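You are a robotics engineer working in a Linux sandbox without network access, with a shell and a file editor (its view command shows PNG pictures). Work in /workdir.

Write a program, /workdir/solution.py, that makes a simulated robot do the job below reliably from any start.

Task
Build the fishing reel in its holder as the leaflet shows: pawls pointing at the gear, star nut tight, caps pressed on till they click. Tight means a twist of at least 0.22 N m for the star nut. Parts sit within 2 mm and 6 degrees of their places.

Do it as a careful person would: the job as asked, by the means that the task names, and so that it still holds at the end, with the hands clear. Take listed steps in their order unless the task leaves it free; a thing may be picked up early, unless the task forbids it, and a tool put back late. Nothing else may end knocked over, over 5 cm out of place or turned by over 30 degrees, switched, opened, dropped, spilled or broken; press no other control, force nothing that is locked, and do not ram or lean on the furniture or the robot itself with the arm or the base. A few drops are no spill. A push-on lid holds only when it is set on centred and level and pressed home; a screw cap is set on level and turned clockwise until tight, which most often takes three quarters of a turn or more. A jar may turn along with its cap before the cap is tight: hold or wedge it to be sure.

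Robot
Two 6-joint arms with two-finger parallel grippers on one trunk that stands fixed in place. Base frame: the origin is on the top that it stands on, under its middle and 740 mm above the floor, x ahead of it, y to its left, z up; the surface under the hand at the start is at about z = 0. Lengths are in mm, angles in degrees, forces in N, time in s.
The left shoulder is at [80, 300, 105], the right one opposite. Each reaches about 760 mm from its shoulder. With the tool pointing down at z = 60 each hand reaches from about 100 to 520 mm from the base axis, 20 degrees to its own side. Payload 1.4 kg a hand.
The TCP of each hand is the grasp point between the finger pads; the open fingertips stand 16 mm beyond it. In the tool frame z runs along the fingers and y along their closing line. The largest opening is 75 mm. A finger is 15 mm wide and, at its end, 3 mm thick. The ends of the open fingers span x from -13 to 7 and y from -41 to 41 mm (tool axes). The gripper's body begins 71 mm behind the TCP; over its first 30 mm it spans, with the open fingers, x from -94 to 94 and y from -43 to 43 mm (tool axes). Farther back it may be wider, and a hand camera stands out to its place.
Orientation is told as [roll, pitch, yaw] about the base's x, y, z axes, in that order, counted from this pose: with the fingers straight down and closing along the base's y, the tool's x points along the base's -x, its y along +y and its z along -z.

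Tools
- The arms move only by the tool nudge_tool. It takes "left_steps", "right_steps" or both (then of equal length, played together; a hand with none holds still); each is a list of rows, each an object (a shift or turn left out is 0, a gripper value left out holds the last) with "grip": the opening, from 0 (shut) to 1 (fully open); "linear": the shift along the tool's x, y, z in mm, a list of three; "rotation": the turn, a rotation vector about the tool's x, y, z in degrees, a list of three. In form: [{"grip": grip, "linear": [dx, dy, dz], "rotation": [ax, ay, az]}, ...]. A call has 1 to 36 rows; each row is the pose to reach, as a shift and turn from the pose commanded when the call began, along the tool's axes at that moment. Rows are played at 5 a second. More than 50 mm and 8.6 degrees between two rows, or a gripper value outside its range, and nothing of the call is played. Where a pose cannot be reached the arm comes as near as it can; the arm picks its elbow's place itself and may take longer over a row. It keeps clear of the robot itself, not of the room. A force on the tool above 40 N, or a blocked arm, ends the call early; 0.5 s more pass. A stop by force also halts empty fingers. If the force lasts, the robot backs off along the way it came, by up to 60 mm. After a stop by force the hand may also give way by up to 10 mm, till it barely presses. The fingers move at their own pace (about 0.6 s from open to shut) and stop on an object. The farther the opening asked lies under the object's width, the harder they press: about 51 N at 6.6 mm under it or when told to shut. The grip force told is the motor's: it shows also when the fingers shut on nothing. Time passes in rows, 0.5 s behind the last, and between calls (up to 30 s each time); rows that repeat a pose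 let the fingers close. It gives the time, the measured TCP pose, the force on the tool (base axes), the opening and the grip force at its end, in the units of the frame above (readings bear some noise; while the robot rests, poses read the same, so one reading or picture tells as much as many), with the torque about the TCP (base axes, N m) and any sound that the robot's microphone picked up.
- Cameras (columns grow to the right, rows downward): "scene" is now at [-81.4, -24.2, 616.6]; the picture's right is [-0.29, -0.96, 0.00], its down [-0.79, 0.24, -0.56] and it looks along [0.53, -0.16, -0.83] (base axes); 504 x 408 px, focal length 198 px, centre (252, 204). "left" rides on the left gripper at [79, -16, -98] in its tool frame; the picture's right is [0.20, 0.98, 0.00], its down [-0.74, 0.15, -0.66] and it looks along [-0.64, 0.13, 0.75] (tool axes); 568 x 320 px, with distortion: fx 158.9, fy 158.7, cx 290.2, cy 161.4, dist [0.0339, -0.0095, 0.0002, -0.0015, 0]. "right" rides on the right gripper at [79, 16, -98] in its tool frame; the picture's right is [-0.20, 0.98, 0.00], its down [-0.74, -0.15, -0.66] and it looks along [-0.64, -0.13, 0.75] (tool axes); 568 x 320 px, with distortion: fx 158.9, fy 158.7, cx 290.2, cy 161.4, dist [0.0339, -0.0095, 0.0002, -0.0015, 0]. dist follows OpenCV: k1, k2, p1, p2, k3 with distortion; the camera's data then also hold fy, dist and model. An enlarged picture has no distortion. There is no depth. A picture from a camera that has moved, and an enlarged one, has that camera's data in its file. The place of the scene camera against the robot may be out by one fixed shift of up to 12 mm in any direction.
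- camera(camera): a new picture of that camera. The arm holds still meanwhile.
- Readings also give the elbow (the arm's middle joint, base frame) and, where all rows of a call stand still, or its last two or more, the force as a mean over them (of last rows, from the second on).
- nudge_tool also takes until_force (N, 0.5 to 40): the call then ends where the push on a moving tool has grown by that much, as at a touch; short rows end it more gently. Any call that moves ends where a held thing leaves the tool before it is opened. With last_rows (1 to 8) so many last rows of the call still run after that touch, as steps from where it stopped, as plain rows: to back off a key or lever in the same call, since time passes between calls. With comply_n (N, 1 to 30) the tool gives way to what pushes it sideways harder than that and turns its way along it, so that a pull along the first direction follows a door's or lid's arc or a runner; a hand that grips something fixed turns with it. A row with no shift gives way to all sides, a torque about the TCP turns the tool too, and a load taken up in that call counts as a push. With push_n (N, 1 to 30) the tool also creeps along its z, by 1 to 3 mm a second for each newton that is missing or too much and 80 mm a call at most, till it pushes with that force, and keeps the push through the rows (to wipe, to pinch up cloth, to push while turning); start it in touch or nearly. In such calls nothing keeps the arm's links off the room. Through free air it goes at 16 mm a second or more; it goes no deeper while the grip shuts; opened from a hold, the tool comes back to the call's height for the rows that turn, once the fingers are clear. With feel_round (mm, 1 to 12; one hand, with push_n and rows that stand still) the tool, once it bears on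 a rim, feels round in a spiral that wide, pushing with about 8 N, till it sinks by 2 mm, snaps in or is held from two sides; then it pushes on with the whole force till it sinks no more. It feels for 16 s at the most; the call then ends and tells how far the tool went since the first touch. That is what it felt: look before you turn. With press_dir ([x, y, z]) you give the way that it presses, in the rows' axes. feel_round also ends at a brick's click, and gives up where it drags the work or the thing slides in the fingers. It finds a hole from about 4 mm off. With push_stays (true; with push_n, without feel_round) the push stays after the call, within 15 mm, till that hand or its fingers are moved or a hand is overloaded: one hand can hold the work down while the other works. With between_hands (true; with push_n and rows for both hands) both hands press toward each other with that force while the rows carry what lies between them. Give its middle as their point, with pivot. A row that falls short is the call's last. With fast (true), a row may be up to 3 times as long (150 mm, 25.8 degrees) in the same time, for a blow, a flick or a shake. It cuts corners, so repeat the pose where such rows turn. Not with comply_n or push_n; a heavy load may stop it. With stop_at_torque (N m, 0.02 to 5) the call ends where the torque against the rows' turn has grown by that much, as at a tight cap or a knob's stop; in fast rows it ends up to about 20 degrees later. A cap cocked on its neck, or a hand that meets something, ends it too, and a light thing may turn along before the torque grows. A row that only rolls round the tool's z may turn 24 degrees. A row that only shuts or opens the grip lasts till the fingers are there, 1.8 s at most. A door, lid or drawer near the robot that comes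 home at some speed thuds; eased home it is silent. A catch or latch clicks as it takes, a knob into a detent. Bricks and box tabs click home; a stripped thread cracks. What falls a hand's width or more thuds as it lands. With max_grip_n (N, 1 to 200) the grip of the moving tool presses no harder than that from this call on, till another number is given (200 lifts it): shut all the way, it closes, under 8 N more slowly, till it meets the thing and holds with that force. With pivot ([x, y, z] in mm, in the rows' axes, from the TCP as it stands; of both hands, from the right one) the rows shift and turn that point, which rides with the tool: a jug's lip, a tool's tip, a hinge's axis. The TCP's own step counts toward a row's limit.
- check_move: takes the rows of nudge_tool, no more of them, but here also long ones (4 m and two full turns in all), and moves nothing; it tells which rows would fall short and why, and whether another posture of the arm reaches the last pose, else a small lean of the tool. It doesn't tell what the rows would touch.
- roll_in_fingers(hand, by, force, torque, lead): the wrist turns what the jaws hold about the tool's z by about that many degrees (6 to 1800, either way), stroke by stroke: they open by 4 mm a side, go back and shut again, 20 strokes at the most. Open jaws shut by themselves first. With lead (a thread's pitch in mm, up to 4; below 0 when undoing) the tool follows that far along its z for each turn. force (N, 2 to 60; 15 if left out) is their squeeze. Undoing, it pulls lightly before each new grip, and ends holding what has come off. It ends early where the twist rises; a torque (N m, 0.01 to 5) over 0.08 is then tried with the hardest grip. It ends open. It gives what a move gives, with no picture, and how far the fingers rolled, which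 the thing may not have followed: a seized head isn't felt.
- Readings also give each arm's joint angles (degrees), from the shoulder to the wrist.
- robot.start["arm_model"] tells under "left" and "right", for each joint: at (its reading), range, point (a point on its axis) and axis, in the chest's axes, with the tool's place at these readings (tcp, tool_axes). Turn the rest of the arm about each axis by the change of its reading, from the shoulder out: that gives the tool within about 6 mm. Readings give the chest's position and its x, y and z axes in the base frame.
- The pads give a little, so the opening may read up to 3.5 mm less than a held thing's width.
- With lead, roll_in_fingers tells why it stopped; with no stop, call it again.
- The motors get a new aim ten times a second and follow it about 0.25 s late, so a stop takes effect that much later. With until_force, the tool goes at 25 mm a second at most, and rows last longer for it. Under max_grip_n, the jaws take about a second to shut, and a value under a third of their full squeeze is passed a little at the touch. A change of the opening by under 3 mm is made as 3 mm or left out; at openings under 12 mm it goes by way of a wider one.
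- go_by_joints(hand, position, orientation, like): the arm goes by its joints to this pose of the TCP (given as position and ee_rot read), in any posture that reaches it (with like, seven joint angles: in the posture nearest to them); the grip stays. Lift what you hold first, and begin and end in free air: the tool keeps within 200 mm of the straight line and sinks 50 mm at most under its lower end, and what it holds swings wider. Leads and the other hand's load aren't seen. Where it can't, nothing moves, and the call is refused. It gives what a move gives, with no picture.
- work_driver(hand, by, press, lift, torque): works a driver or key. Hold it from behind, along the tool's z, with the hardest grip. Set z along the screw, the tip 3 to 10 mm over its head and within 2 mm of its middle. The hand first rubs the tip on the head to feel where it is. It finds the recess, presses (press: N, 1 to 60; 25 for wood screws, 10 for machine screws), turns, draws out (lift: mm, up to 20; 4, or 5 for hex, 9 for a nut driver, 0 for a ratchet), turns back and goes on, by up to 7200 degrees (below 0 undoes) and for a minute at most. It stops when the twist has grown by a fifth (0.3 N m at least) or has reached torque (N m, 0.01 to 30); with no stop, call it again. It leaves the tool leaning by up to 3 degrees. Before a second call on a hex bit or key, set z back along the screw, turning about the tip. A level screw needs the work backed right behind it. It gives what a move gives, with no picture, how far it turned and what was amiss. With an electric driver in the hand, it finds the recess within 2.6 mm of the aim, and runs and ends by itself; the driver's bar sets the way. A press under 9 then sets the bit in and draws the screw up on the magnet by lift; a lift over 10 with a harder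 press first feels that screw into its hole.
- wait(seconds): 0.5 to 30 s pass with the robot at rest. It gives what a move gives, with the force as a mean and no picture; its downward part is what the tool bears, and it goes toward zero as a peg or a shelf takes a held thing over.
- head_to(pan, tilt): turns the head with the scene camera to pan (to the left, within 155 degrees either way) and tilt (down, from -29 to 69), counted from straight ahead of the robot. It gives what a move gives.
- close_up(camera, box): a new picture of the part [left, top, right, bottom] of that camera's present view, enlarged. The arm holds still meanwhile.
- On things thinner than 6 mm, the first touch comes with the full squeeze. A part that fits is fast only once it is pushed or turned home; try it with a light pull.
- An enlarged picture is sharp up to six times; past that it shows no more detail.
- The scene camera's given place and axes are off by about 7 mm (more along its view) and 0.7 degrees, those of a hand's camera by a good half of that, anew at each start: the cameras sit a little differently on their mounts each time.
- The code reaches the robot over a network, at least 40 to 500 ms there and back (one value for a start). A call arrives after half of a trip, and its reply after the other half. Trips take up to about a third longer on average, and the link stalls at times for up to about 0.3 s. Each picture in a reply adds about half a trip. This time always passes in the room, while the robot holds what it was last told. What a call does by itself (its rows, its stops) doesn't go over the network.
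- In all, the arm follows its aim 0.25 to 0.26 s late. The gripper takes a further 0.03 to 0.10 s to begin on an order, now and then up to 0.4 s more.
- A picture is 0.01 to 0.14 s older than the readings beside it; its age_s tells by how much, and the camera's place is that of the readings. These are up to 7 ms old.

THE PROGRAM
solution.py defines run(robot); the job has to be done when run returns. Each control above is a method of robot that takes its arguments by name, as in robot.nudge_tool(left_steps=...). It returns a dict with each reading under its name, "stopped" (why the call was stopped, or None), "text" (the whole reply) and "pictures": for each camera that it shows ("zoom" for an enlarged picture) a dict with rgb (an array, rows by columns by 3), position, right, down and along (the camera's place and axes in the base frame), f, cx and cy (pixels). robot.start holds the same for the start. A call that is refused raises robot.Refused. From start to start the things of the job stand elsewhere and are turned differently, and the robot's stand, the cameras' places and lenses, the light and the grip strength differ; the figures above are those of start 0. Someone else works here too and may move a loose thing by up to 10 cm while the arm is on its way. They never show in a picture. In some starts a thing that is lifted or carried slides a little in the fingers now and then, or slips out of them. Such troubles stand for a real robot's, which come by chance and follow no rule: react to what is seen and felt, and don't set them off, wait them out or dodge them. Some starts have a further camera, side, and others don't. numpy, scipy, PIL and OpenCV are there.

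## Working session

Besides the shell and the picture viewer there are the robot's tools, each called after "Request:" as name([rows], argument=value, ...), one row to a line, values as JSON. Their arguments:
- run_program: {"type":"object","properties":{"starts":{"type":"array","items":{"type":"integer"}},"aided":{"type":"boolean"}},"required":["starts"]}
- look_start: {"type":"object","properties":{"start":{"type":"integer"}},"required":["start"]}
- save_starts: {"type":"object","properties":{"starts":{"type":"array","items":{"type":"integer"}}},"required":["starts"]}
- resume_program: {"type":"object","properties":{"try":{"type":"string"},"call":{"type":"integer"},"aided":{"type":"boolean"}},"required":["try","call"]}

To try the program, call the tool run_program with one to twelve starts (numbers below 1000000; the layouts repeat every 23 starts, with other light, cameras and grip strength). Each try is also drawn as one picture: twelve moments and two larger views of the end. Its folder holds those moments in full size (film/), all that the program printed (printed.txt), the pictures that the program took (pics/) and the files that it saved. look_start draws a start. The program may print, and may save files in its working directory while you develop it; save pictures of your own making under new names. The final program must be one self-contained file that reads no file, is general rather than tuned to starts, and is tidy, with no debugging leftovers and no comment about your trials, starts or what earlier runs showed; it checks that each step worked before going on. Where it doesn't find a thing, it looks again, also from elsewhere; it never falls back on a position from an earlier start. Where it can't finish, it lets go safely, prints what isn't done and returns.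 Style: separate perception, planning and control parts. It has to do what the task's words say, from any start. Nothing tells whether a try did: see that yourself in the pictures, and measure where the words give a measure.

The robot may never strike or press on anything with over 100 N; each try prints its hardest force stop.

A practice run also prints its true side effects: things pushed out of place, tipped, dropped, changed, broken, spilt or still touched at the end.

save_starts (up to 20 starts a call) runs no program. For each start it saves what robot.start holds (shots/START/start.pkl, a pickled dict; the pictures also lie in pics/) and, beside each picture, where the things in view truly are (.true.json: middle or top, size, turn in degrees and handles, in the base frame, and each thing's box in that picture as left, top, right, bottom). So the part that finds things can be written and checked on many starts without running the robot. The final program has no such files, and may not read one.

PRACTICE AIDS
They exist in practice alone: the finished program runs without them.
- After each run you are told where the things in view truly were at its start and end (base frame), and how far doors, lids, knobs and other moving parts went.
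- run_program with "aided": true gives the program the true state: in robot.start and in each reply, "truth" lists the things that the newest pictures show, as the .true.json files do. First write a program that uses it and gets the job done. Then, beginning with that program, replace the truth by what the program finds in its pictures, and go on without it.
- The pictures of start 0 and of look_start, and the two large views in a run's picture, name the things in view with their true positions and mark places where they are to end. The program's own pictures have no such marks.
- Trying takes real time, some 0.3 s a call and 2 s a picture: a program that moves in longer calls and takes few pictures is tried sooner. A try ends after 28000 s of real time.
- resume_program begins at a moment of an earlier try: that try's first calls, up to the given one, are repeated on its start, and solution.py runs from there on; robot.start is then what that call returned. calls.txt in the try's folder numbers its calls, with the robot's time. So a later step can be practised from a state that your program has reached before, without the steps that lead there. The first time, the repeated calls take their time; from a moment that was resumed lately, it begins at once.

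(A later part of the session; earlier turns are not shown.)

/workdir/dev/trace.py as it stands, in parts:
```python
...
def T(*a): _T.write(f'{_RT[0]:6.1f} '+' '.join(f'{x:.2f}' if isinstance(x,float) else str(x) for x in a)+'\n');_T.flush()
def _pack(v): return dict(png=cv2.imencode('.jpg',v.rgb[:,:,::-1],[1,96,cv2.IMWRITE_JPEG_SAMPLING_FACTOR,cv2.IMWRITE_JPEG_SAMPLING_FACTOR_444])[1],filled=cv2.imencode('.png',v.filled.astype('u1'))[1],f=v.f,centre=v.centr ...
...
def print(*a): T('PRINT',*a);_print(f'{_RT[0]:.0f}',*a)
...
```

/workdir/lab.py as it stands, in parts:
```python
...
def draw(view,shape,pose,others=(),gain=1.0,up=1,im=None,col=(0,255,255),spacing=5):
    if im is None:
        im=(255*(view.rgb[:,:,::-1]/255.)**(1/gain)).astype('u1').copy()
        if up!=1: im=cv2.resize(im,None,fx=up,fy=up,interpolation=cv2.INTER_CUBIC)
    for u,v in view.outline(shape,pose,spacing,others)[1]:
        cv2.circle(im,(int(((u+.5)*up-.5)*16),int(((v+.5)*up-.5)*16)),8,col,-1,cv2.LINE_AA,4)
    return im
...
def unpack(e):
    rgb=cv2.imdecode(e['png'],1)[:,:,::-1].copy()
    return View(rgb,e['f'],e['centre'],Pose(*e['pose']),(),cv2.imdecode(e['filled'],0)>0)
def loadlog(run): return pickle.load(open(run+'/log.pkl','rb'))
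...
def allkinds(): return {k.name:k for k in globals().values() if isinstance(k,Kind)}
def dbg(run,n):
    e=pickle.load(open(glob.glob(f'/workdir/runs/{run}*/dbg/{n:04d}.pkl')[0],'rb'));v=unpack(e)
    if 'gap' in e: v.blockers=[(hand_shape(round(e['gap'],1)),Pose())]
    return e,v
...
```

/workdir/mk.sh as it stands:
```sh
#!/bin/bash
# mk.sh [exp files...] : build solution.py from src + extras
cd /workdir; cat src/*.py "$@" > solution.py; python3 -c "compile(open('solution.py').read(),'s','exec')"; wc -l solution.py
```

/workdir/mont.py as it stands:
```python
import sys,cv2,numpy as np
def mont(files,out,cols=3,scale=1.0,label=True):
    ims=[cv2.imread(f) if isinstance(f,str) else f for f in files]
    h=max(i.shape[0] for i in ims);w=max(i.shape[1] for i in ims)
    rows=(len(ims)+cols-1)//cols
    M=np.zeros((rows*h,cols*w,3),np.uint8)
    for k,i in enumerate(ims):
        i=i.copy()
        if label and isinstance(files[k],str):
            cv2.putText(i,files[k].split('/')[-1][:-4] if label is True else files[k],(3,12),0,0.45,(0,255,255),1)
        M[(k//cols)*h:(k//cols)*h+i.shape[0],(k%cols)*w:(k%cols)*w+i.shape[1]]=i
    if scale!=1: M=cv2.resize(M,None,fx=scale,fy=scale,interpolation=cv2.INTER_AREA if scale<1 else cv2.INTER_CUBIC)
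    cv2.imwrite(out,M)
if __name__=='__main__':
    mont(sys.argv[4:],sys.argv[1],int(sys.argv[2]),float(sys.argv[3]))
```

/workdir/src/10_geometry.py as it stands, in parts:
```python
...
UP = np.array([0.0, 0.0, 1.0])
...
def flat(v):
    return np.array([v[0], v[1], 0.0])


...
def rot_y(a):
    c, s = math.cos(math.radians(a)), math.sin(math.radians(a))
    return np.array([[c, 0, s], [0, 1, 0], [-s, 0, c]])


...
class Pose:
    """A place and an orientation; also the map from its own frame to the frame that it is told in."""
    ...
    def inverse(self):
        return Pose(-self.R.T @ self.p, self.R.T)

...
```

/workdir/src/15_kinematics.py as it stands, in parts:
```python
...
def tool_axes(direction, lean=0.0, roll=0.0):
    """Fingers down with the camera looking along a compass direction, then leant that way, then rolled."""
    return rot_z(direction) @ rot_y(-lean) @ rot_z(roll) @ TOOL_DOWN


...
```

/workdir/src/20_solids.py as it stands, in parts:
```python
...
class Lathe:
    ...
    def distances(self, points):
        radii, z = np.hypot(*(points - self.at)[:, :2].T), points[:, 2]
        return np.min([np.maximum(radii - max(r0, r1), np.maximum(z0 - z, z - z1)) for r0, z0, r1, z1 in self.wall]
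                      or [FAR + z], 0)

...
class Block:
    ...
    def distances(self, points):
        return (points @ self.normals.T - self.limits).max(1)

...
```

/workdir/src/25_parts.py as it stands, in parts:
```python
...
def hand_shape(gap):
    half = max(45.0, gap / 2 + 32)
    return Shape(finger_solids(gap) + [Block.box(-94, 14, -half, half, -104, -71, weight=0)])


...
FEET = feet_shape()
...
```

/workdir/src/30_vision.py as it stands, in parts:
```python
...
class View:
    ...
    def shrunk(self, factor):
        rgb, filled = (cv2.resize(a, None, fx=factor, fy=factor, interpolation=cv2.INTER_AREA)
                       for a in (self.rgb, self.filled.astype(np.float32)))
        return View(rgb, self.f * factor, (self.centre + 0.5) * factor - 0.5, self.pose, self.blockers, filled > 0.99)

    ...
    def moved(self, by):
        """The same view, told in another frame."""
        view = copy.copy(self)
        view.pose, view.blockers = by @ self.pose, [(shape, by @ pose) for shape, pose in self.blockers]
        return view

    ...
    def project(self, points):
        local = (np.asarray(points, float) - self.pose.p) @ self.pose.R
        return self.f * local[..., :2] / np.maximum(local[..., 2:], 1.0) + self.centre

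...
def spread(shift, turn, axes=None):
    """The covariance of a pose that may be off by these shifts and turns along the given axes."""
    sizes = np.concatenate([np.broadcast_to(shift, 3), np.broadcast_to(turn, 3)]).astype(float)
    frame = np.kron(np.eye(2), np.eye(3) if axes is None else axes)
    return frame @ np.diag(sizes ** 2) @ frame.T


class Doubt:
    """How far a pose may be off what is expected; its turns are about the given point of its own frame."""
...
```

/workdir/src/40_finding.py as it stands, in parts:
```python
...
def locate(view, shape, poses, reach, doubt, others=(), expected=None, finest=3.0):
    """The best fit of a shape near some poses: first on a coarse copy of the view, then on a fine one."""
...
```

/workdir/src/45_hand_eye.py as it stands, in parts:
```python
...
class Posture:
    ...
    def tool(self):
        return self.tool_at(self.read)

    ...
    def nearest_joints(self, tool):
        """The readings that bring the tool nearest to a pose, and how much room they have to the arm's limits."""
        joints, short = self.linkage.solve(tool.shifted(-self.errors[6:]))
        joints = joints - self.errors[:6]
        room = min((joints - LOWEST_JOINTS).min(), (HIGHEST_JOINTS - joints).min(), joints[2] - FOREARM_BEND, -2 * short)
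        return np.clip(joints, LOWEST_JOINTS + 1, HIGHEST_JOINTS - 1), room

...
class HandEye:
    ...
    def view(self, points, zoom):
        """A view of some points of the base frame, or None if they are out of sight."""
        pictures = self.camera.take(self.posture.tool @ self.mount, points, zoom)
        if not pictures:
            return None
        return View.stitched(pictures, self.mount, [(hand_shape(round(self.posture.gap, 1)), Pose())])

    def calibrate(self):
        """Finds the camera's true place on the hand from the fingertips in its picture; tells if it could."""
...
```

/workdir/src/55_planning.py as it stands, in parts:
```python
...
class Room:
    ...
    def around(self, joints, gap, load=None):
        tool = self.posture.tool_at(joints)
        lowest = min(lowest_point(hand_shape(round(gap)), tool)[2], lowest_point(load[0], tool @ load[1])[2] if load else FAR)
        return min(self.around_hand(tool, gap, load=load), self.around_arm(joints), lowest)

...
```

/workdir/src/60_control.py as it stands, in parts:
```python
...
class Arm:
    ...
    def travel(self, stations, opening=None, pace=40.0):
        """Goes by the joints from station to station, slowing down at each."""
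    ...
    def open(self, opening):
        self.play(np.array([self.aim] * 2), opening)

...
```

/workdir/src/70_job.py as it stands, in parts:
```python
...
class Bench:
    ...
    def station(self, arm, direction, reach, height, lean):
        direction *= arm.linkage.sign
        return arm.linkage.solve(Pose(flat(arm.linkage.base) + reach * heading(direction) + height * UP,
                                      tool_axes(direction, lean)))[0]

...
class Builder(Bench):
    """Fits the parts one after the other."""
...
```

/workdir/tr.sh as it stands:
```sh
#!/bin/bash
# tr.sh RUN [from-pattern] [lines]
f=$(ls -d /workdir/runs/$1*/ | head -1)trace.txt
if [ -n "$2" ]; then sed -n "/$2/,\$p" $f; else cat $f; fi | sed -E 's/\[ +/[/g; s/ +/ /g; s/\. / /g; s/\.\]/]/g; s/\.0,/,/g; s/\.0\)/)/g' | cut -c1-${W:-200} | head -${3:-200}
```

```bash
cd /workdir && grep -E "#(2|3|4|5|6|7|8|9|10|11|12|13) " runs/018_start3/trace.txt | cut -c1-250; python3 - <<'E'
from lab import *
ims=[]
for run,n in (('018_start3',2),('018_start3',3),('018_start3',4)):
    e,v=dbg(run,n);K=allkinds();nm,p,R=e['items'][0];v=v.around(Pose(p,R)(K[nm].shape.corners),40);up=380/v.size.max()
    ims.append(draw(v,K[nm].shape,Pose(p,R),up=up,spacing=7/up))
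for run,n in (('018_start24',66),('018_start24',70),('018_start24',78)):
    e,v=dbg(run,n);ims.append(draw(v.shrunk(380/v.size[0]),FEET,Pose((0,0,-1e5)),gain=1.5))
mont(ims,'v/a.png',3)
E
```

```text
   0.0   follow #2 bearing ok 0.62 279 tool [ 0.9 -0.3  0.5] [-0.3 -3.4  0. ] thing [-1.6  1.8] 0.10
   0.0   follow #3 handle cap ok 0.56 29 tool [-0.4  0.6  3.1] [-4.3 -2.8  1.8] thing [-3.7  2.9] -0.00
   0.0   follow #4 handle cap FAIL 0.87 39 tool [0. 0. 0.] [0. 0. 0.] thing [0. 0.] 0.00
   0.0   follow #5 line guard FAIL 0.39 186 tool [0. 0. 0.] [0. 0. 0.] thing [0. 0.] 0.00
   0.0  round #6 ['bearing 0.77 [373.9 302.7]', 'handle cap 0.76 [487.8  25.9]', 'bearing 0.52 [366.7 152.5]', 'handle cap 0.83 [424.4  53.3]', 'bearing 0.57 [380.1 293.9]'] err [  0.1  -0.1  -0.1  -6.1  -4.4  -2.1 -25.4  14.4   5.2]
  26.9   follow #7 holder ok 0.71 258 tool [0.4 0.4 2.4] [ 2.7  1.1 -1.7] thing [-3.1 -1. ] 0.90
  26.9   follow #8 spool ok 0.67 657 tool [ 0.4 -0.2 -0.5] [ 0.1  0.1 -0.2] thing [-1.5  1.1] 0.40
  26.9   follow #9 sleeve ok 0.74 75 tool [ 0.1  0.1 -0.1] [ 0.1 -0.1 -0. ] thing [-0.6 -1.2] 0.00
  26.9  round #10 ['holder 0.68 [ 283.1 -183.1]', 'spool 0.64 [ 438.4 -222.4]', 'sleeve 0.55 [ 274.8 -360.8]'] err [-0.1 -0.  -0.   1.   2.9  1.8  5.1 -8.7  0.5]
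  37.8 survey #11 8.79 17
  60.4   follow #12 back plate ok 0.65 842 tool [ 4.  -2.4 -5.5] [-1.1 -0.2  0.2] thing [ 0.1 -2.2] 0.80
  60.4  round #13 ['back plate 0.64 [172.4  50.2]', 'pawl 0.52 [220.1 153.8]'] err [-0.2  0.1  0.1  1.8  2.4  1.4  8.  -6.8 -4.6]
```

View /workdir/v/a.png

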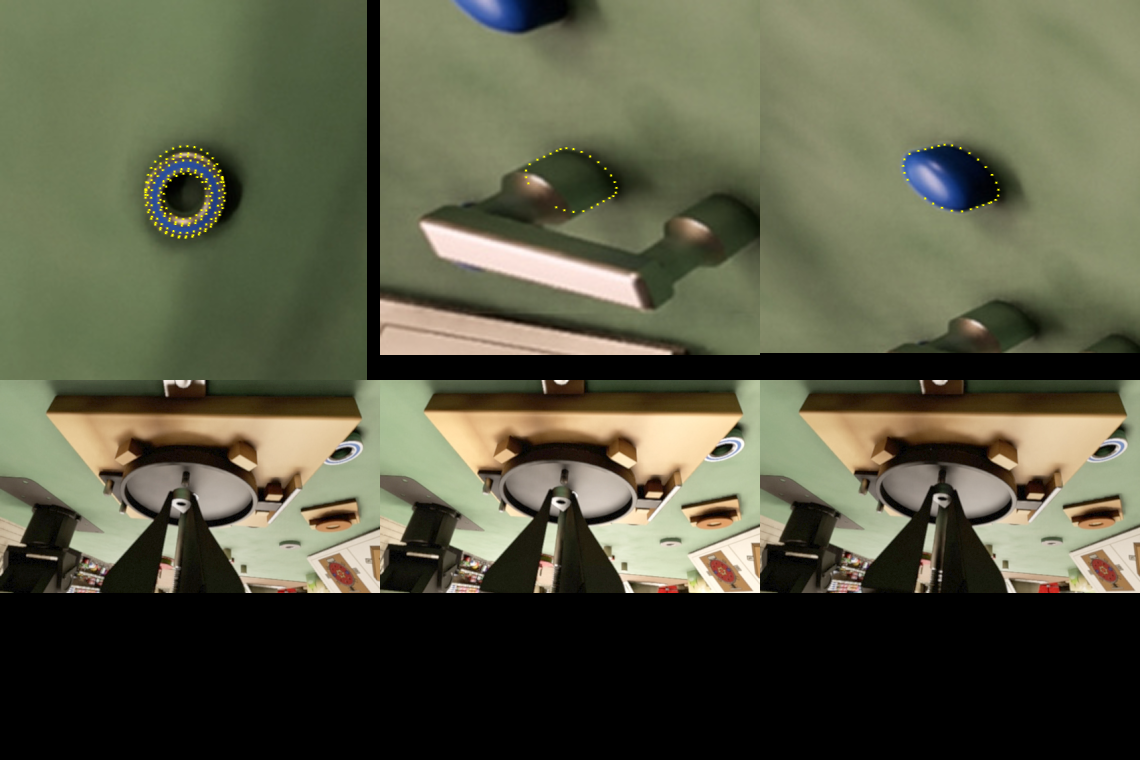

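```bash
cd /workdir && python3 - <<'E'
from lab import *
for run,ns in (('018_start24',range(62,100)),('018_start3',range(50,90))):
  for n in ns:
    try: e,v=dbg(run,n)
    except: break
    if e['tag']=='follow' and e['items'][0][0]=='back plate' and v.f>500:
        P=Pose(*e['items'][0][1:]);c=P(np.array([(0,0,z) for z in range(6,99,2)]));h=hand_shape(round(e['gap']))
        d=h.distances(c);print(n,int(e['t']),e['side'],'top',P((0,0,98)),'axis',P.axis,'model room',round(d.min()-5,1),c[d.argmin()])
E
```

```text
63 183 left top [-14.56  -0.5   41.93] axis [-0.47  0.02 -0.88] model room 21.0 [-14.56  -0.5   41.93]
67 187 left top [-59.99   9.13 -32.91] axis [-0.44 -0.01 -0.9 ] model room 10.6 [-59.99   9.13 -32.91]
71 189 left top [-59.77   8.8  -33.23] axis [-0.44 -0.01 -0.9 ] model room 10.2 [-59.77   8.8  -33.23]
75 191 left top [-58.67   7.62 -33.15] axis [-0.44 -0.   -0.9 ] model room 9.4 [-58.67   7.62 -33.15]
79 199 left top [-61.25   6.49 -37.93] axis [-0.44 -0.   -0.9 ] model room 8.7 [-61.25   6.49 -37.93]
83 201 left top [-61.33   6.47 -38.04] axis [-0.44  0.   -0.9 ] model room 8.7 [-61.33   6.47 -38.04]
87 208 left top [-61.81   6.59 -38.05] axis [-0.43 -0.01 -0.9 ] model room 9.1 [-61.81   6.59 -38.05]
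91 210 left top [-61.8    6.56 -37.52] axis [-0.44 -0.01 -0.9 ] model room 9.4 [-61.8    6.56 -37.52]
95 217 left top [-60.53   6.27 -38.52] axis [-0.44 -0.02 -0.9 ] model room 7.8 [-60.53   6.27 -38.52]
99 219 left top [-60.64   6.29 -38.14] axis [-0.45 -0.02 -0.89] model room 8.1 [-60.64   6.29 -38.14]
59 208 left top [-16.89 -15.6   30.78] axis [-0.48  0.14 -0.87] model room 12.3 [-16.89 -15.6   30.78]
63 213 left top [-52.61   3.71 -28.69] axis [-0.45  0.04 -0.89] model room 7.0 [-52.61   3.71 -28.69]
67 216 left top [-53.18   4.2  -30.71] axis [-0.44  0.06 -0.89] model room 6.3 [-53.18   4.2  -30.71]
71 219 left top [-55.6    4.49 -34.72] axis [-0.45  0.05 -0.89] model room 6.0 [-55.6    4.49 -34.72]
75 230 left top [-57.53   8.62 -34.23] axis [-0.45  0.03 -0.89] model room 7.8 [-57.53   8.62 -34.23]
79 233 left top [-59.46   7.31 -33.43] axis [-0.46  0.02 -0.89] model room 9.8 [-59.46   7.31 -33.43]
83 243 left top [-59.17   8.44 -31.46] axis [-0.46  0.02 -0.89] model room 10.8 [-59.17   8.44 -31.46]
87 245 left top [-58.92   9.54 -29.92] axis [-0.47  0.01 -0.88] model room 11.4 [-58.92   9.54 -29.92]
```

```bash
cd /workdir && cat > exp/e10.py <<'E'
def _exp(robot):
    b=Builder(robot);L,R=b.arms;log=[]
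    for a in b.arms: a.eye.calibrate();a.travel([a.posture.nearest_joints(Pose(flat(a.tool.p)+180*UP,rot_y(-20)@a.tool.R))[0],b.station(a,0,200,205,26)])
    def to(a,p,d,l,r=0,op=None):
        q,room=a.posture.nearest_joints(Pose(p,tool_axes(d,l,r)));T('room',room);a.travel([q],op)
    to(R,(270,-120,150),40,10)
    to(L,(270,40,205),-90,50)
    for d,op in ((0,13),(0,75),(90,75),(90,13),(-70,13),(135,13)):
        to(R,(270,-120,150),d,10,op=op);R.open(op)
        v=L.eye.view([R.tool((x,y,z)) for x in(-90,90) for y in (-50,50) for z in (20,-120)],2.2)
        e=_pack(v);e.update(L=(L.tool.p,L.tool.R),R=(R.tool.p,R.tool.R),gap=R.gap,qR=R.posture.read);log.append(e)
    pickle.dump(log,open('log.pkl','wb'))
_run=_exp
E
./mk.sh dev/trace.py exp/e10.py
```

```text
2383 solution.py
```

Request:
run_program(starts=[24], aided=true)

```text
start 24: the program ran to its end; ended at 46 s after 25 calls; force stops 0; side effects: none; picture: runs/019_start24/film.png
truly, at the start (base frame, mm): reel back plate middle [142.0, -58.0, 49.0], turned -1.0 degrees; check pawl middle [152.0, 119.0, 5.0], turned 76.0 degrees; check pawl middle [417.0, -47.0, 5.0], turned 173.0 degrees; ratchet gear middle [297.0, 140.0, 5.0], turned 104.0 degrees; ball bearing middle [359.0, 70.0, 4.0], turned 59.0 degrees; line spool middle [160.0, -623.0, 29.0], turned -78.0 degrees; ball bearing middle [393.0, -137.0, 4.0], turned -74.0 degrees; cork washer middle [449.0, -244.0, 17.0], turned -52.0 degrees; pressure plate middle [453.0, -369.0, 4.0], turned 41.0 degrees; spacer sleeve middle [366.0, -270.0, 6.0], turned 124.0 degrees; reel handle middle [422.0, -609.0, 13.0], turned 94.0 degrees; reel handle middle [354.0, -446.0, 13.0], turned 14.0 degrees; line guard middle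 [432.0, 88.0, 21.0], turned -158.0 degrees; spindle cap middle [373.0, -528.0, 7.0], turned 153.0 degrees; handle cap middle [348.0, 0.0, 7.0], turned -53.0 degrees; washer rest middle [449.0, -244.0, 8.0], turned -52.0 degrees
truly, at the end (base frame, mm): reel back plate middle [142.0, -58.0, 49.0], turned -1.0 degrees; check pawl middle [152.0, 119.0, 5.0], turned 76.0 degrees; check pawl middle [417.0, -47.0, 5.0], turned 173.0 degrees; ratchet gear middle [297.0, 140.0, 5.0], turned 104.0 degrees; ball bearing middle [359.0, 70.0, 4.0], turned 59.0 degrees; line spool middle [160.0, -623.0, 29.0], turned -78.0 degrees; ball bearing middle [393.0, -137.0, 4.0], turned -74.0 degrees; cork washer middle [449.0, -244.0, 17.0], turned -52.0 degrees; pressure plate middle [453.0, -369.0, 4.0], turned 41.0 degrees; spacer sleeve middle [366.0, -270.0, 6.0], turned 124.0 degrees; reel handle middle [422.0, -609.0, 13.0], turned 94.0 degrees; reel handle middle [354.0, -446.0, 13.0], turned 14.0 degrees; line guard middle [432.0, 88.0, 21.0], turned -158.0 degrees; star nut middle [189.0, -403.0, 6.0], turned -122.0 degrees; spindle cap middle [373.0, -528.0, 7.0], turned 153.0 degrees; handle cap middle [348.0, 0.0, 7.0], turned -53.0 degrees
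```

```bash
cd /workdir && cat > t34.py <<'E'
from lab import *
L=loadlog('runs/019_start24');ims=[];V=[]
for e in L:
    v=unpack(e);tl,tr=Pose(*e['L']),Pose(*e['R']);P=tl.inverse()@tr;h=hand_shape(round(e['gap'],1))
    f=locate(v,h,[P],25,Doubt(spread(8,1.5)),(),P,3.0) if 0 else None
    V.append((v,P,e));c=v.around(P(np.array([(x,y,z) for x in(-100,100) for y in (-50,50) for z in (20,-130)])),0);up=520/c.size.max()
    im=draw(c,h,P,gain=2.0,up=up,spacing=7/up);ims.append(im)
mont(ims,'v/a.png',3)
E
python3 t34.py
```

```text
(no output)
```

View /workdir/v/a.png

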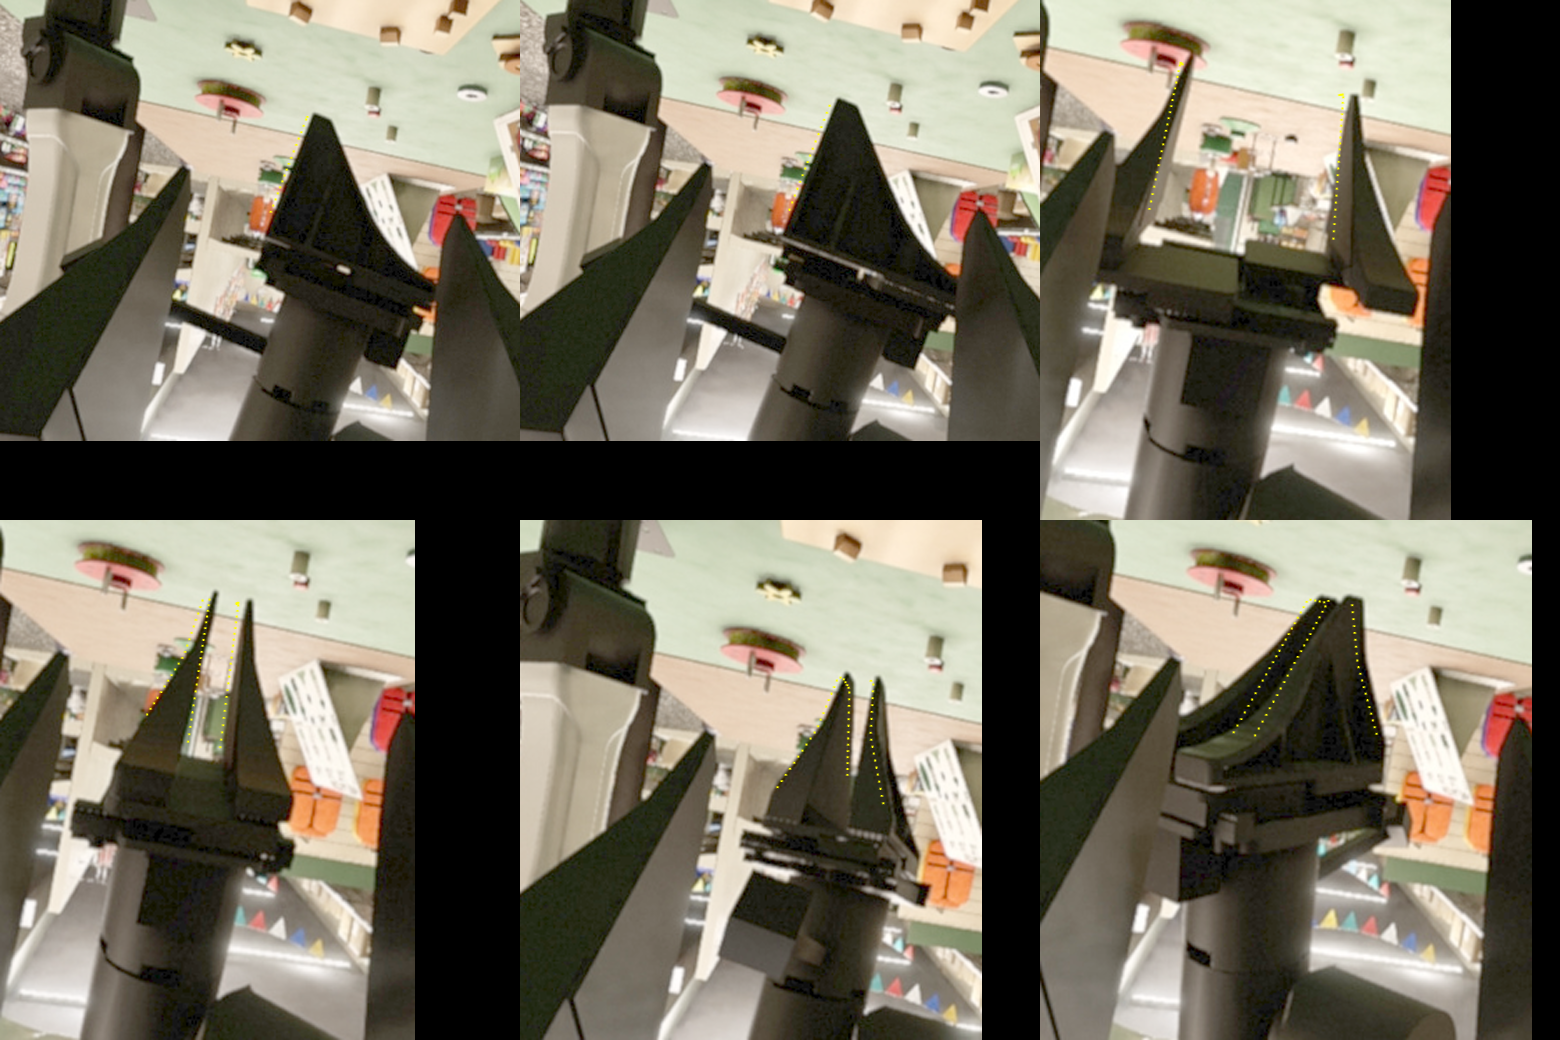

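```bash
cd /workdir && cat > t34.py <<'E'
from lab import *
L=loadlog('runs/019_start24');ims=[]
for i,mode in ((0,'xz'),(3,'yz')):
    e=L[i];v=unpack(e);P=Pose(*e['L']).inverse()@Pose(*e['R']);v=v.moved(P.inverse());k=3.2;print(v.pose.p)
    U,Z=np.meshgrid(np.arange(-115,115,1/k),np.arange(-170,30,1/k))
    G=np.dstack([U,0*U+np.sign(v.pose.p[1])*e['gap']/2+6*np.sign(v.pose.p[1]),Z]) if mode=='xz' else np.dstack([-6+(Z-16)*.9*(Z>-70)-80*(Z<=-70),U,Z])
    im=cv2.remap(v.rgb[:,:,::-1],v.project(G).astype('f4'),None,cv2.INTER_CUBIC);im=(255*(im/255)**.45).astype('u1')
    for x in range(-100,101,20):
        cv2.putText(im,str(x),(int((x+115)*k)-8,10),0,.35,(0,255,255))
        for z in range(-160,30,20): cv2.circle(im,(int((x+115)*k),int((z+170)*k)),1,(0,255,255),-1);cv2.putText(im,str(z),(0,int((z+170)*k)+3),0,.35,(0,255,255))
    ims.append(im)
mont(ims,'v/a.png',2)
E
python3 t34.py
```

```text
[  1.46 287.8  -57.84]
[-293.01   14.97   -1.34]
```

View /workdir/v/a.png

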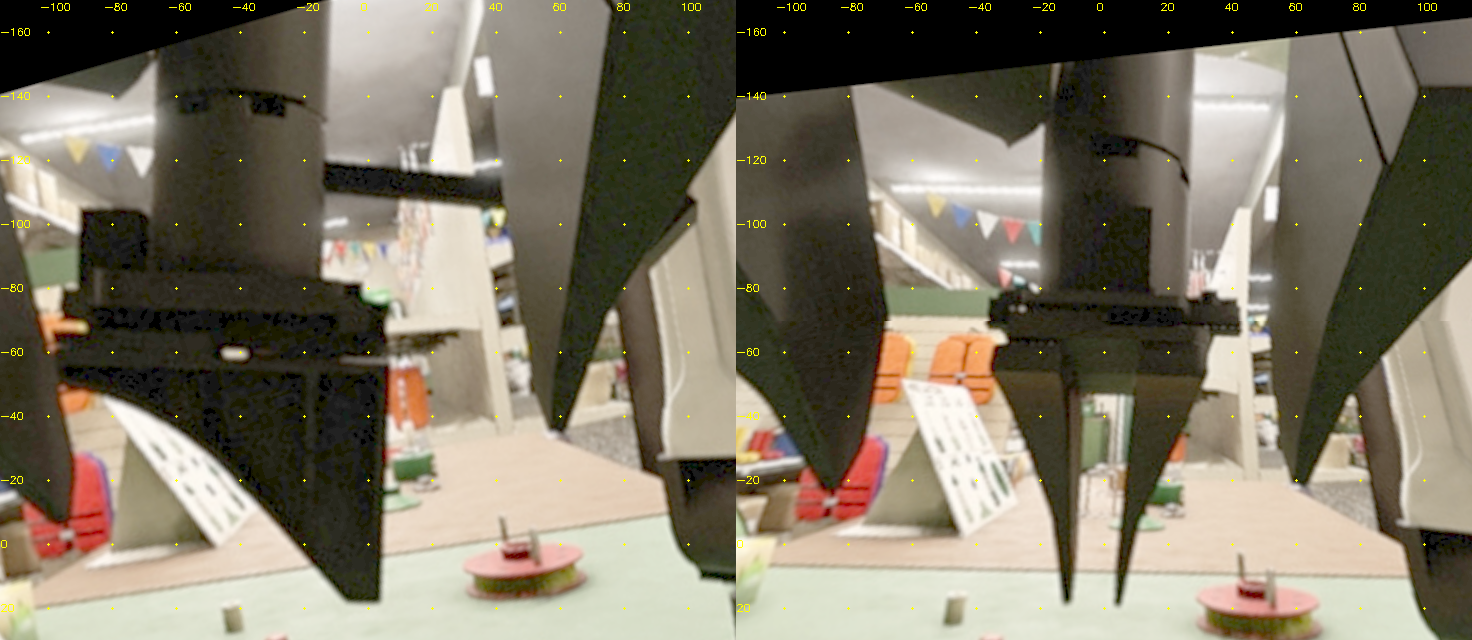

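```bash
cd /workdir && W=130 ./tr.sh 018_start3 "FIT 4" 900 | grep -E "FIT|PICK|felt|closed|PRINT|FAIL|TRUTH (ball|line|cork|press|spacer|reel back)|load z" | awk '/FIT/{n=0} {n++; print}' | grep -v "FAIL" | sed -E 's/miss \[[^]]*\] [0-9.]+//' | awk '{if($0~/TRUTH/){k=$3 $4 $5 $6 $7 $8; if(k==last) next; last=k} print}' | sed -n '14,48p;62,130p'
```

```text
 374.9 slide [0.2 1.8 0.9]  F [1.7 -4.9 1.9] load z 116.41
 374.9 TRUTH ball bearing (286, -184, 122) -75.00 tilt 1
 376.1 slide [0.7 -5.1 1.5]  F [0 -0.2 0.6] load z 118.80
 376.1 TRUTH ball bearing (283, -177, 120) -75.00 tilt 1
 377.2 slide [1.1 1.7 -0.8]  F [0.1 0.4 0.2] load z 116.48
 377.2 TRUTH ball bearing (285, -184, 123) -75.00 tilt 1
 378.4 slide [0.9 -5.7 1.5]  F [-1 2.9 -1.6] load z 119.16
 378.4 TRUTH ball bearing (286, -186, 120) -75.00 tilt 2
 380.3 slide [1.4 2.2 -10.1]  F [1.5 -3.6 3.5] load z 116.86
 380.3 TRUTH ball bearing (281, -175, 122) -75.00 tilt 1
 381.5 slide [-1.3 2.1 3.2]  F [-0.4 1.2 -0.2] load z 118.88
 381.5 TRUTH ball bearing (285, -183, 124) -75.00 tilt 1
 383.7 slide [4.4 -6 -0.7]  F [-0.8 1.4 -0.9] load z 121.11
 383.7 TRUTH ball bearing (287, -182, 124) -75.00 tilt 1
 385.9 slide [0.3 1.1 -3.2]  F [-0.5 -0.5 0.7] load z 120.87
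 385.9 TRUTH ball bearing (284, -177, 120) -75.00 tilt 1
 387.0 slide [-0.5 0.4 -2.8]  F [1.3 0.2 1 ] load z 116.56
 387.0 TRUTH ball bearing (286, -182, 119) -75.00
 388.2 slide [2 -4.7 1.4]  F [1 -1.9 2 ] load z 115.71
 388.2 TRUTH reel back plate (289, -179, 67) -90.00
 388.2 TRUTH ball bearing (285, -178, 117) -75.00 tilt 1
 389.4 slide [0.6 0.5 2.3]  F [-0.3 -0.6 -0.9] load z 114.29
 389.4 TRUTH ball bearing (286, -180, 113) -75.00
 391.1 slide [1.9 -3.5 -5.3]  F [1.4 -2.5 0.7] load z 109.99
 391.1 TRUTH reel back plate (290, -181, 67) -90.00
 391.1 TRUTH ball bearing (286, -181, 87) -75.00 tilt 4
 394.5 slide [-0.1 -1.6 -76.2]  F [-3.1 4.3 15 ] load z 82.13
 398.3 slide [1.7 -0.4 -50.6]  F [-5.4 7.2 13.3] load z 81.92
 402.6 ==== FIT 5 spool call 274 cpu 37
 418.4 PICK right spool [439.2 -223.9 0 ] r 386 way 0 lean 10 spare 6.00
 426.6 felt 1.12
 429.2 closed 35.50 60.20
 429.2 TRUTH line spool (438, -222, 38) -80.00 tilt 1
 430.8 slide [0 0 12]  F [0.8 0 -3.6] load z 9.69
 430.8 TRUTH line spool (285, -181, 157) -91.00 tilt 1
 449.7 slide [0.1 0.2 -20.9]  F [-1.3 -1.1 13.7] load z 49.74
 454.0 ==== FIT 6 bearing call 305 cpu 40
 459.3 PICK right bearing [354.2 170.1 0 ] r 554 way 2 lean 24 spare 6.00
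 469.4 felt 2.42
 470.4 TRUTH ball bearing (356, 170, 6) -161.00
 471.9 closed 22.20 60.40
 471.9 TRUTH ball bearing (356, 170, 18) -161.00
 473.5 slide [0 0 12]  F [-1.7 -4 -0.8] load z 12.10
 473.5 TRUTH ball bearing (282, -180, 141) 168.00
 479.6 TRUTH ball bearing (285, -179, 127) 168.00
 482.2 slide [3.2 0 -13.1]  F [-0.5 -0.4 1.6] load z 121.70
 482.2 TRUTH ball bearing (284, -181, 123) 168.00
 484.4 slide [-1.4 -1 -4.1]  F [0.3 -0.3 -0.5] load z 119.59
 484.4 TRUTH ball bearing (286, -180, 121) 168.00
 486.6 slide [1.2 1.3 -1.4]  F [-0.4 0.2 0.1] load z 116.51
 486.6 TRUTH ball bearing (285, -180, 123) 168.00
 487.8 slide [-0.1 -0.7 1.5]  F [0.8 1.5 0.4] load z 119.56
 487.8 TRUTH ball bearing (285, -180, 121) 168.00
 489.0 slide [0.7 -0.2 -1.5]  F [-1.3 -1.7 -0.3] load z 117.29
 489.0 TRUTH ball bearing (286, -180, 123) 168.00
 490.2 slide [0.1 -1.1 0.7]  F [1.2 0 0.4] load z 118.58
 490.2 TRUTH ball bearing (286, -181, 115) 168.00
 492.1 slide [-0.6 0.4 -9.6]  F [0.8 1.5 0.7] load z 110.84
 492.1 TRUTH ball bearing (286, -180, 90) 167.00 tilt 1
 494.7 slide [0.2 0.4 -42.5]  F [-4.2 -1.3 14.8] load z 84.97
 494.7 TRUTH line spool (287, -180, 78) -90.00 tilt 1
 494.7 TRUTH ball bearing (286, -180, 51) -79.00 tilt 1
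 497.8 ==== FIT 7 cork washer call 336 cpu 42
 503.1 PICK right cork washer [378.8 -411.9 15 ] r 337 way 18 lean 10 spare 6.00
 511.8 TRUTH cork washer (382, -406, 17) -121.00
 514.2 closed 33.20 11.70
 514.2 TRUTH cork washer (383, -406, 29) -121.00
 515.8 slide [0 0 12]  F [0.8 -0.2 -1.6] load z 27.90
 515.8 TRUTH cork washer (287, -181, 132) -91.00
 522.4 TRUTH cork washer (287, -180, 126) -90.00
 525.0 slide [-1.6 0.7 -8.4]  F [1.4 0.1 0.6] load z 124.73
 525.0 TRUTH cork washer (286, -179, 120) -89.00
 527.2 slide [-1.2 0.5 -5.9]  F [-0.1 0 1.1] load z 118.57
 527.2 TRUTH cork washer (286, -179, 119) -89.00
 529.4 slide [0.4 -0.6 -0.6]  F [-0.4 0 0.1] load z 117.90
 529.4 TRUTH cork washer (286, -179, 110) -89.00
 531.2 slide [-0.1 -0.1 -8.9]  F [1.9 1 1.6] load z 109.22
 531.2 TRUTH ball bearing (287, -180, 89) 167.00 tilt 4
 531.2 TRUTH line spool (286, -180, 78) -89.00 tilt 1
 531.2 TRUTH ball bearing (286, -180, 51) -78.00 tilt 1
 531.2 TRUTH cork washer (287, -179, 95) -89.00 tilt 4
 533.5 slide [-0.1 -0.8 -39.2]  F [-1.4 0.3 16.6] load z 90.06
 533.5 TRUTH line spool (287, -180, 78) -89.00 tilt 1
 535.9 slide [-0.9 -0.4 -22.4]  F [-1.3 0 19.1] load z 89.68
 536.9 TRUTH cork washer (288, -179, 95) -89.00 tilt 4
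 539.8 ==== FIT 8 pressure plate call 364 cpu 45
 546.1 PICK right pressure plate [474.2 -517.5 0 ] r 467 way 12 lean 10 spare 6.00
 553.8 felt 0.28
 554.7 TRUTH pressure plate (478, -510, 4) -121.00
 556.3 closed 31.80 60.20
 556.3 TRUTH pressure plate (478, -510, 16) -121.00
 557.9 slide [0 0 12]  F [-1.6 -0.3 -1.2] load z 12.60
 557.9 TRUTH pressure plate (287, -180, 133) -76.00 tilt 1
 564.3 TRUTH pressure plate (287, -180, 128) -77.00 tilt 1
 566.5 slide [1.2 -1.3 -7.5]  F [0 1 0.5] load z 125.38
 566.5 TRUTH pressure plate (287, -180, 122) -77.00
 568.8 slide [-0.3 0.5 -6.6]  F [0.7 0 0.3] load z 118.53
 568.8 TRUTH pressure plate (287, -180, 120) -77.00
 571.0 slide [-0.5 0.7 -0.6]  F [1 0.2 0.4] load z 117.75
 571.0 TRUTH pressure plate (287, -180, 112) -76.00
 572.8 slide [0.1 -0.2 -8.8]  F [-0.2 0.7 0.4] load z 108.95
 572.8 TRUTH ball bearing (286, -180, 82) 167.00 tilt 1
 572.8 TRUTH cork washer (287, -179, 87) -89.00 tilt 1
 572.8 TRUTH pressure plate (285, -180, 93) -76.00 tilt 1
```

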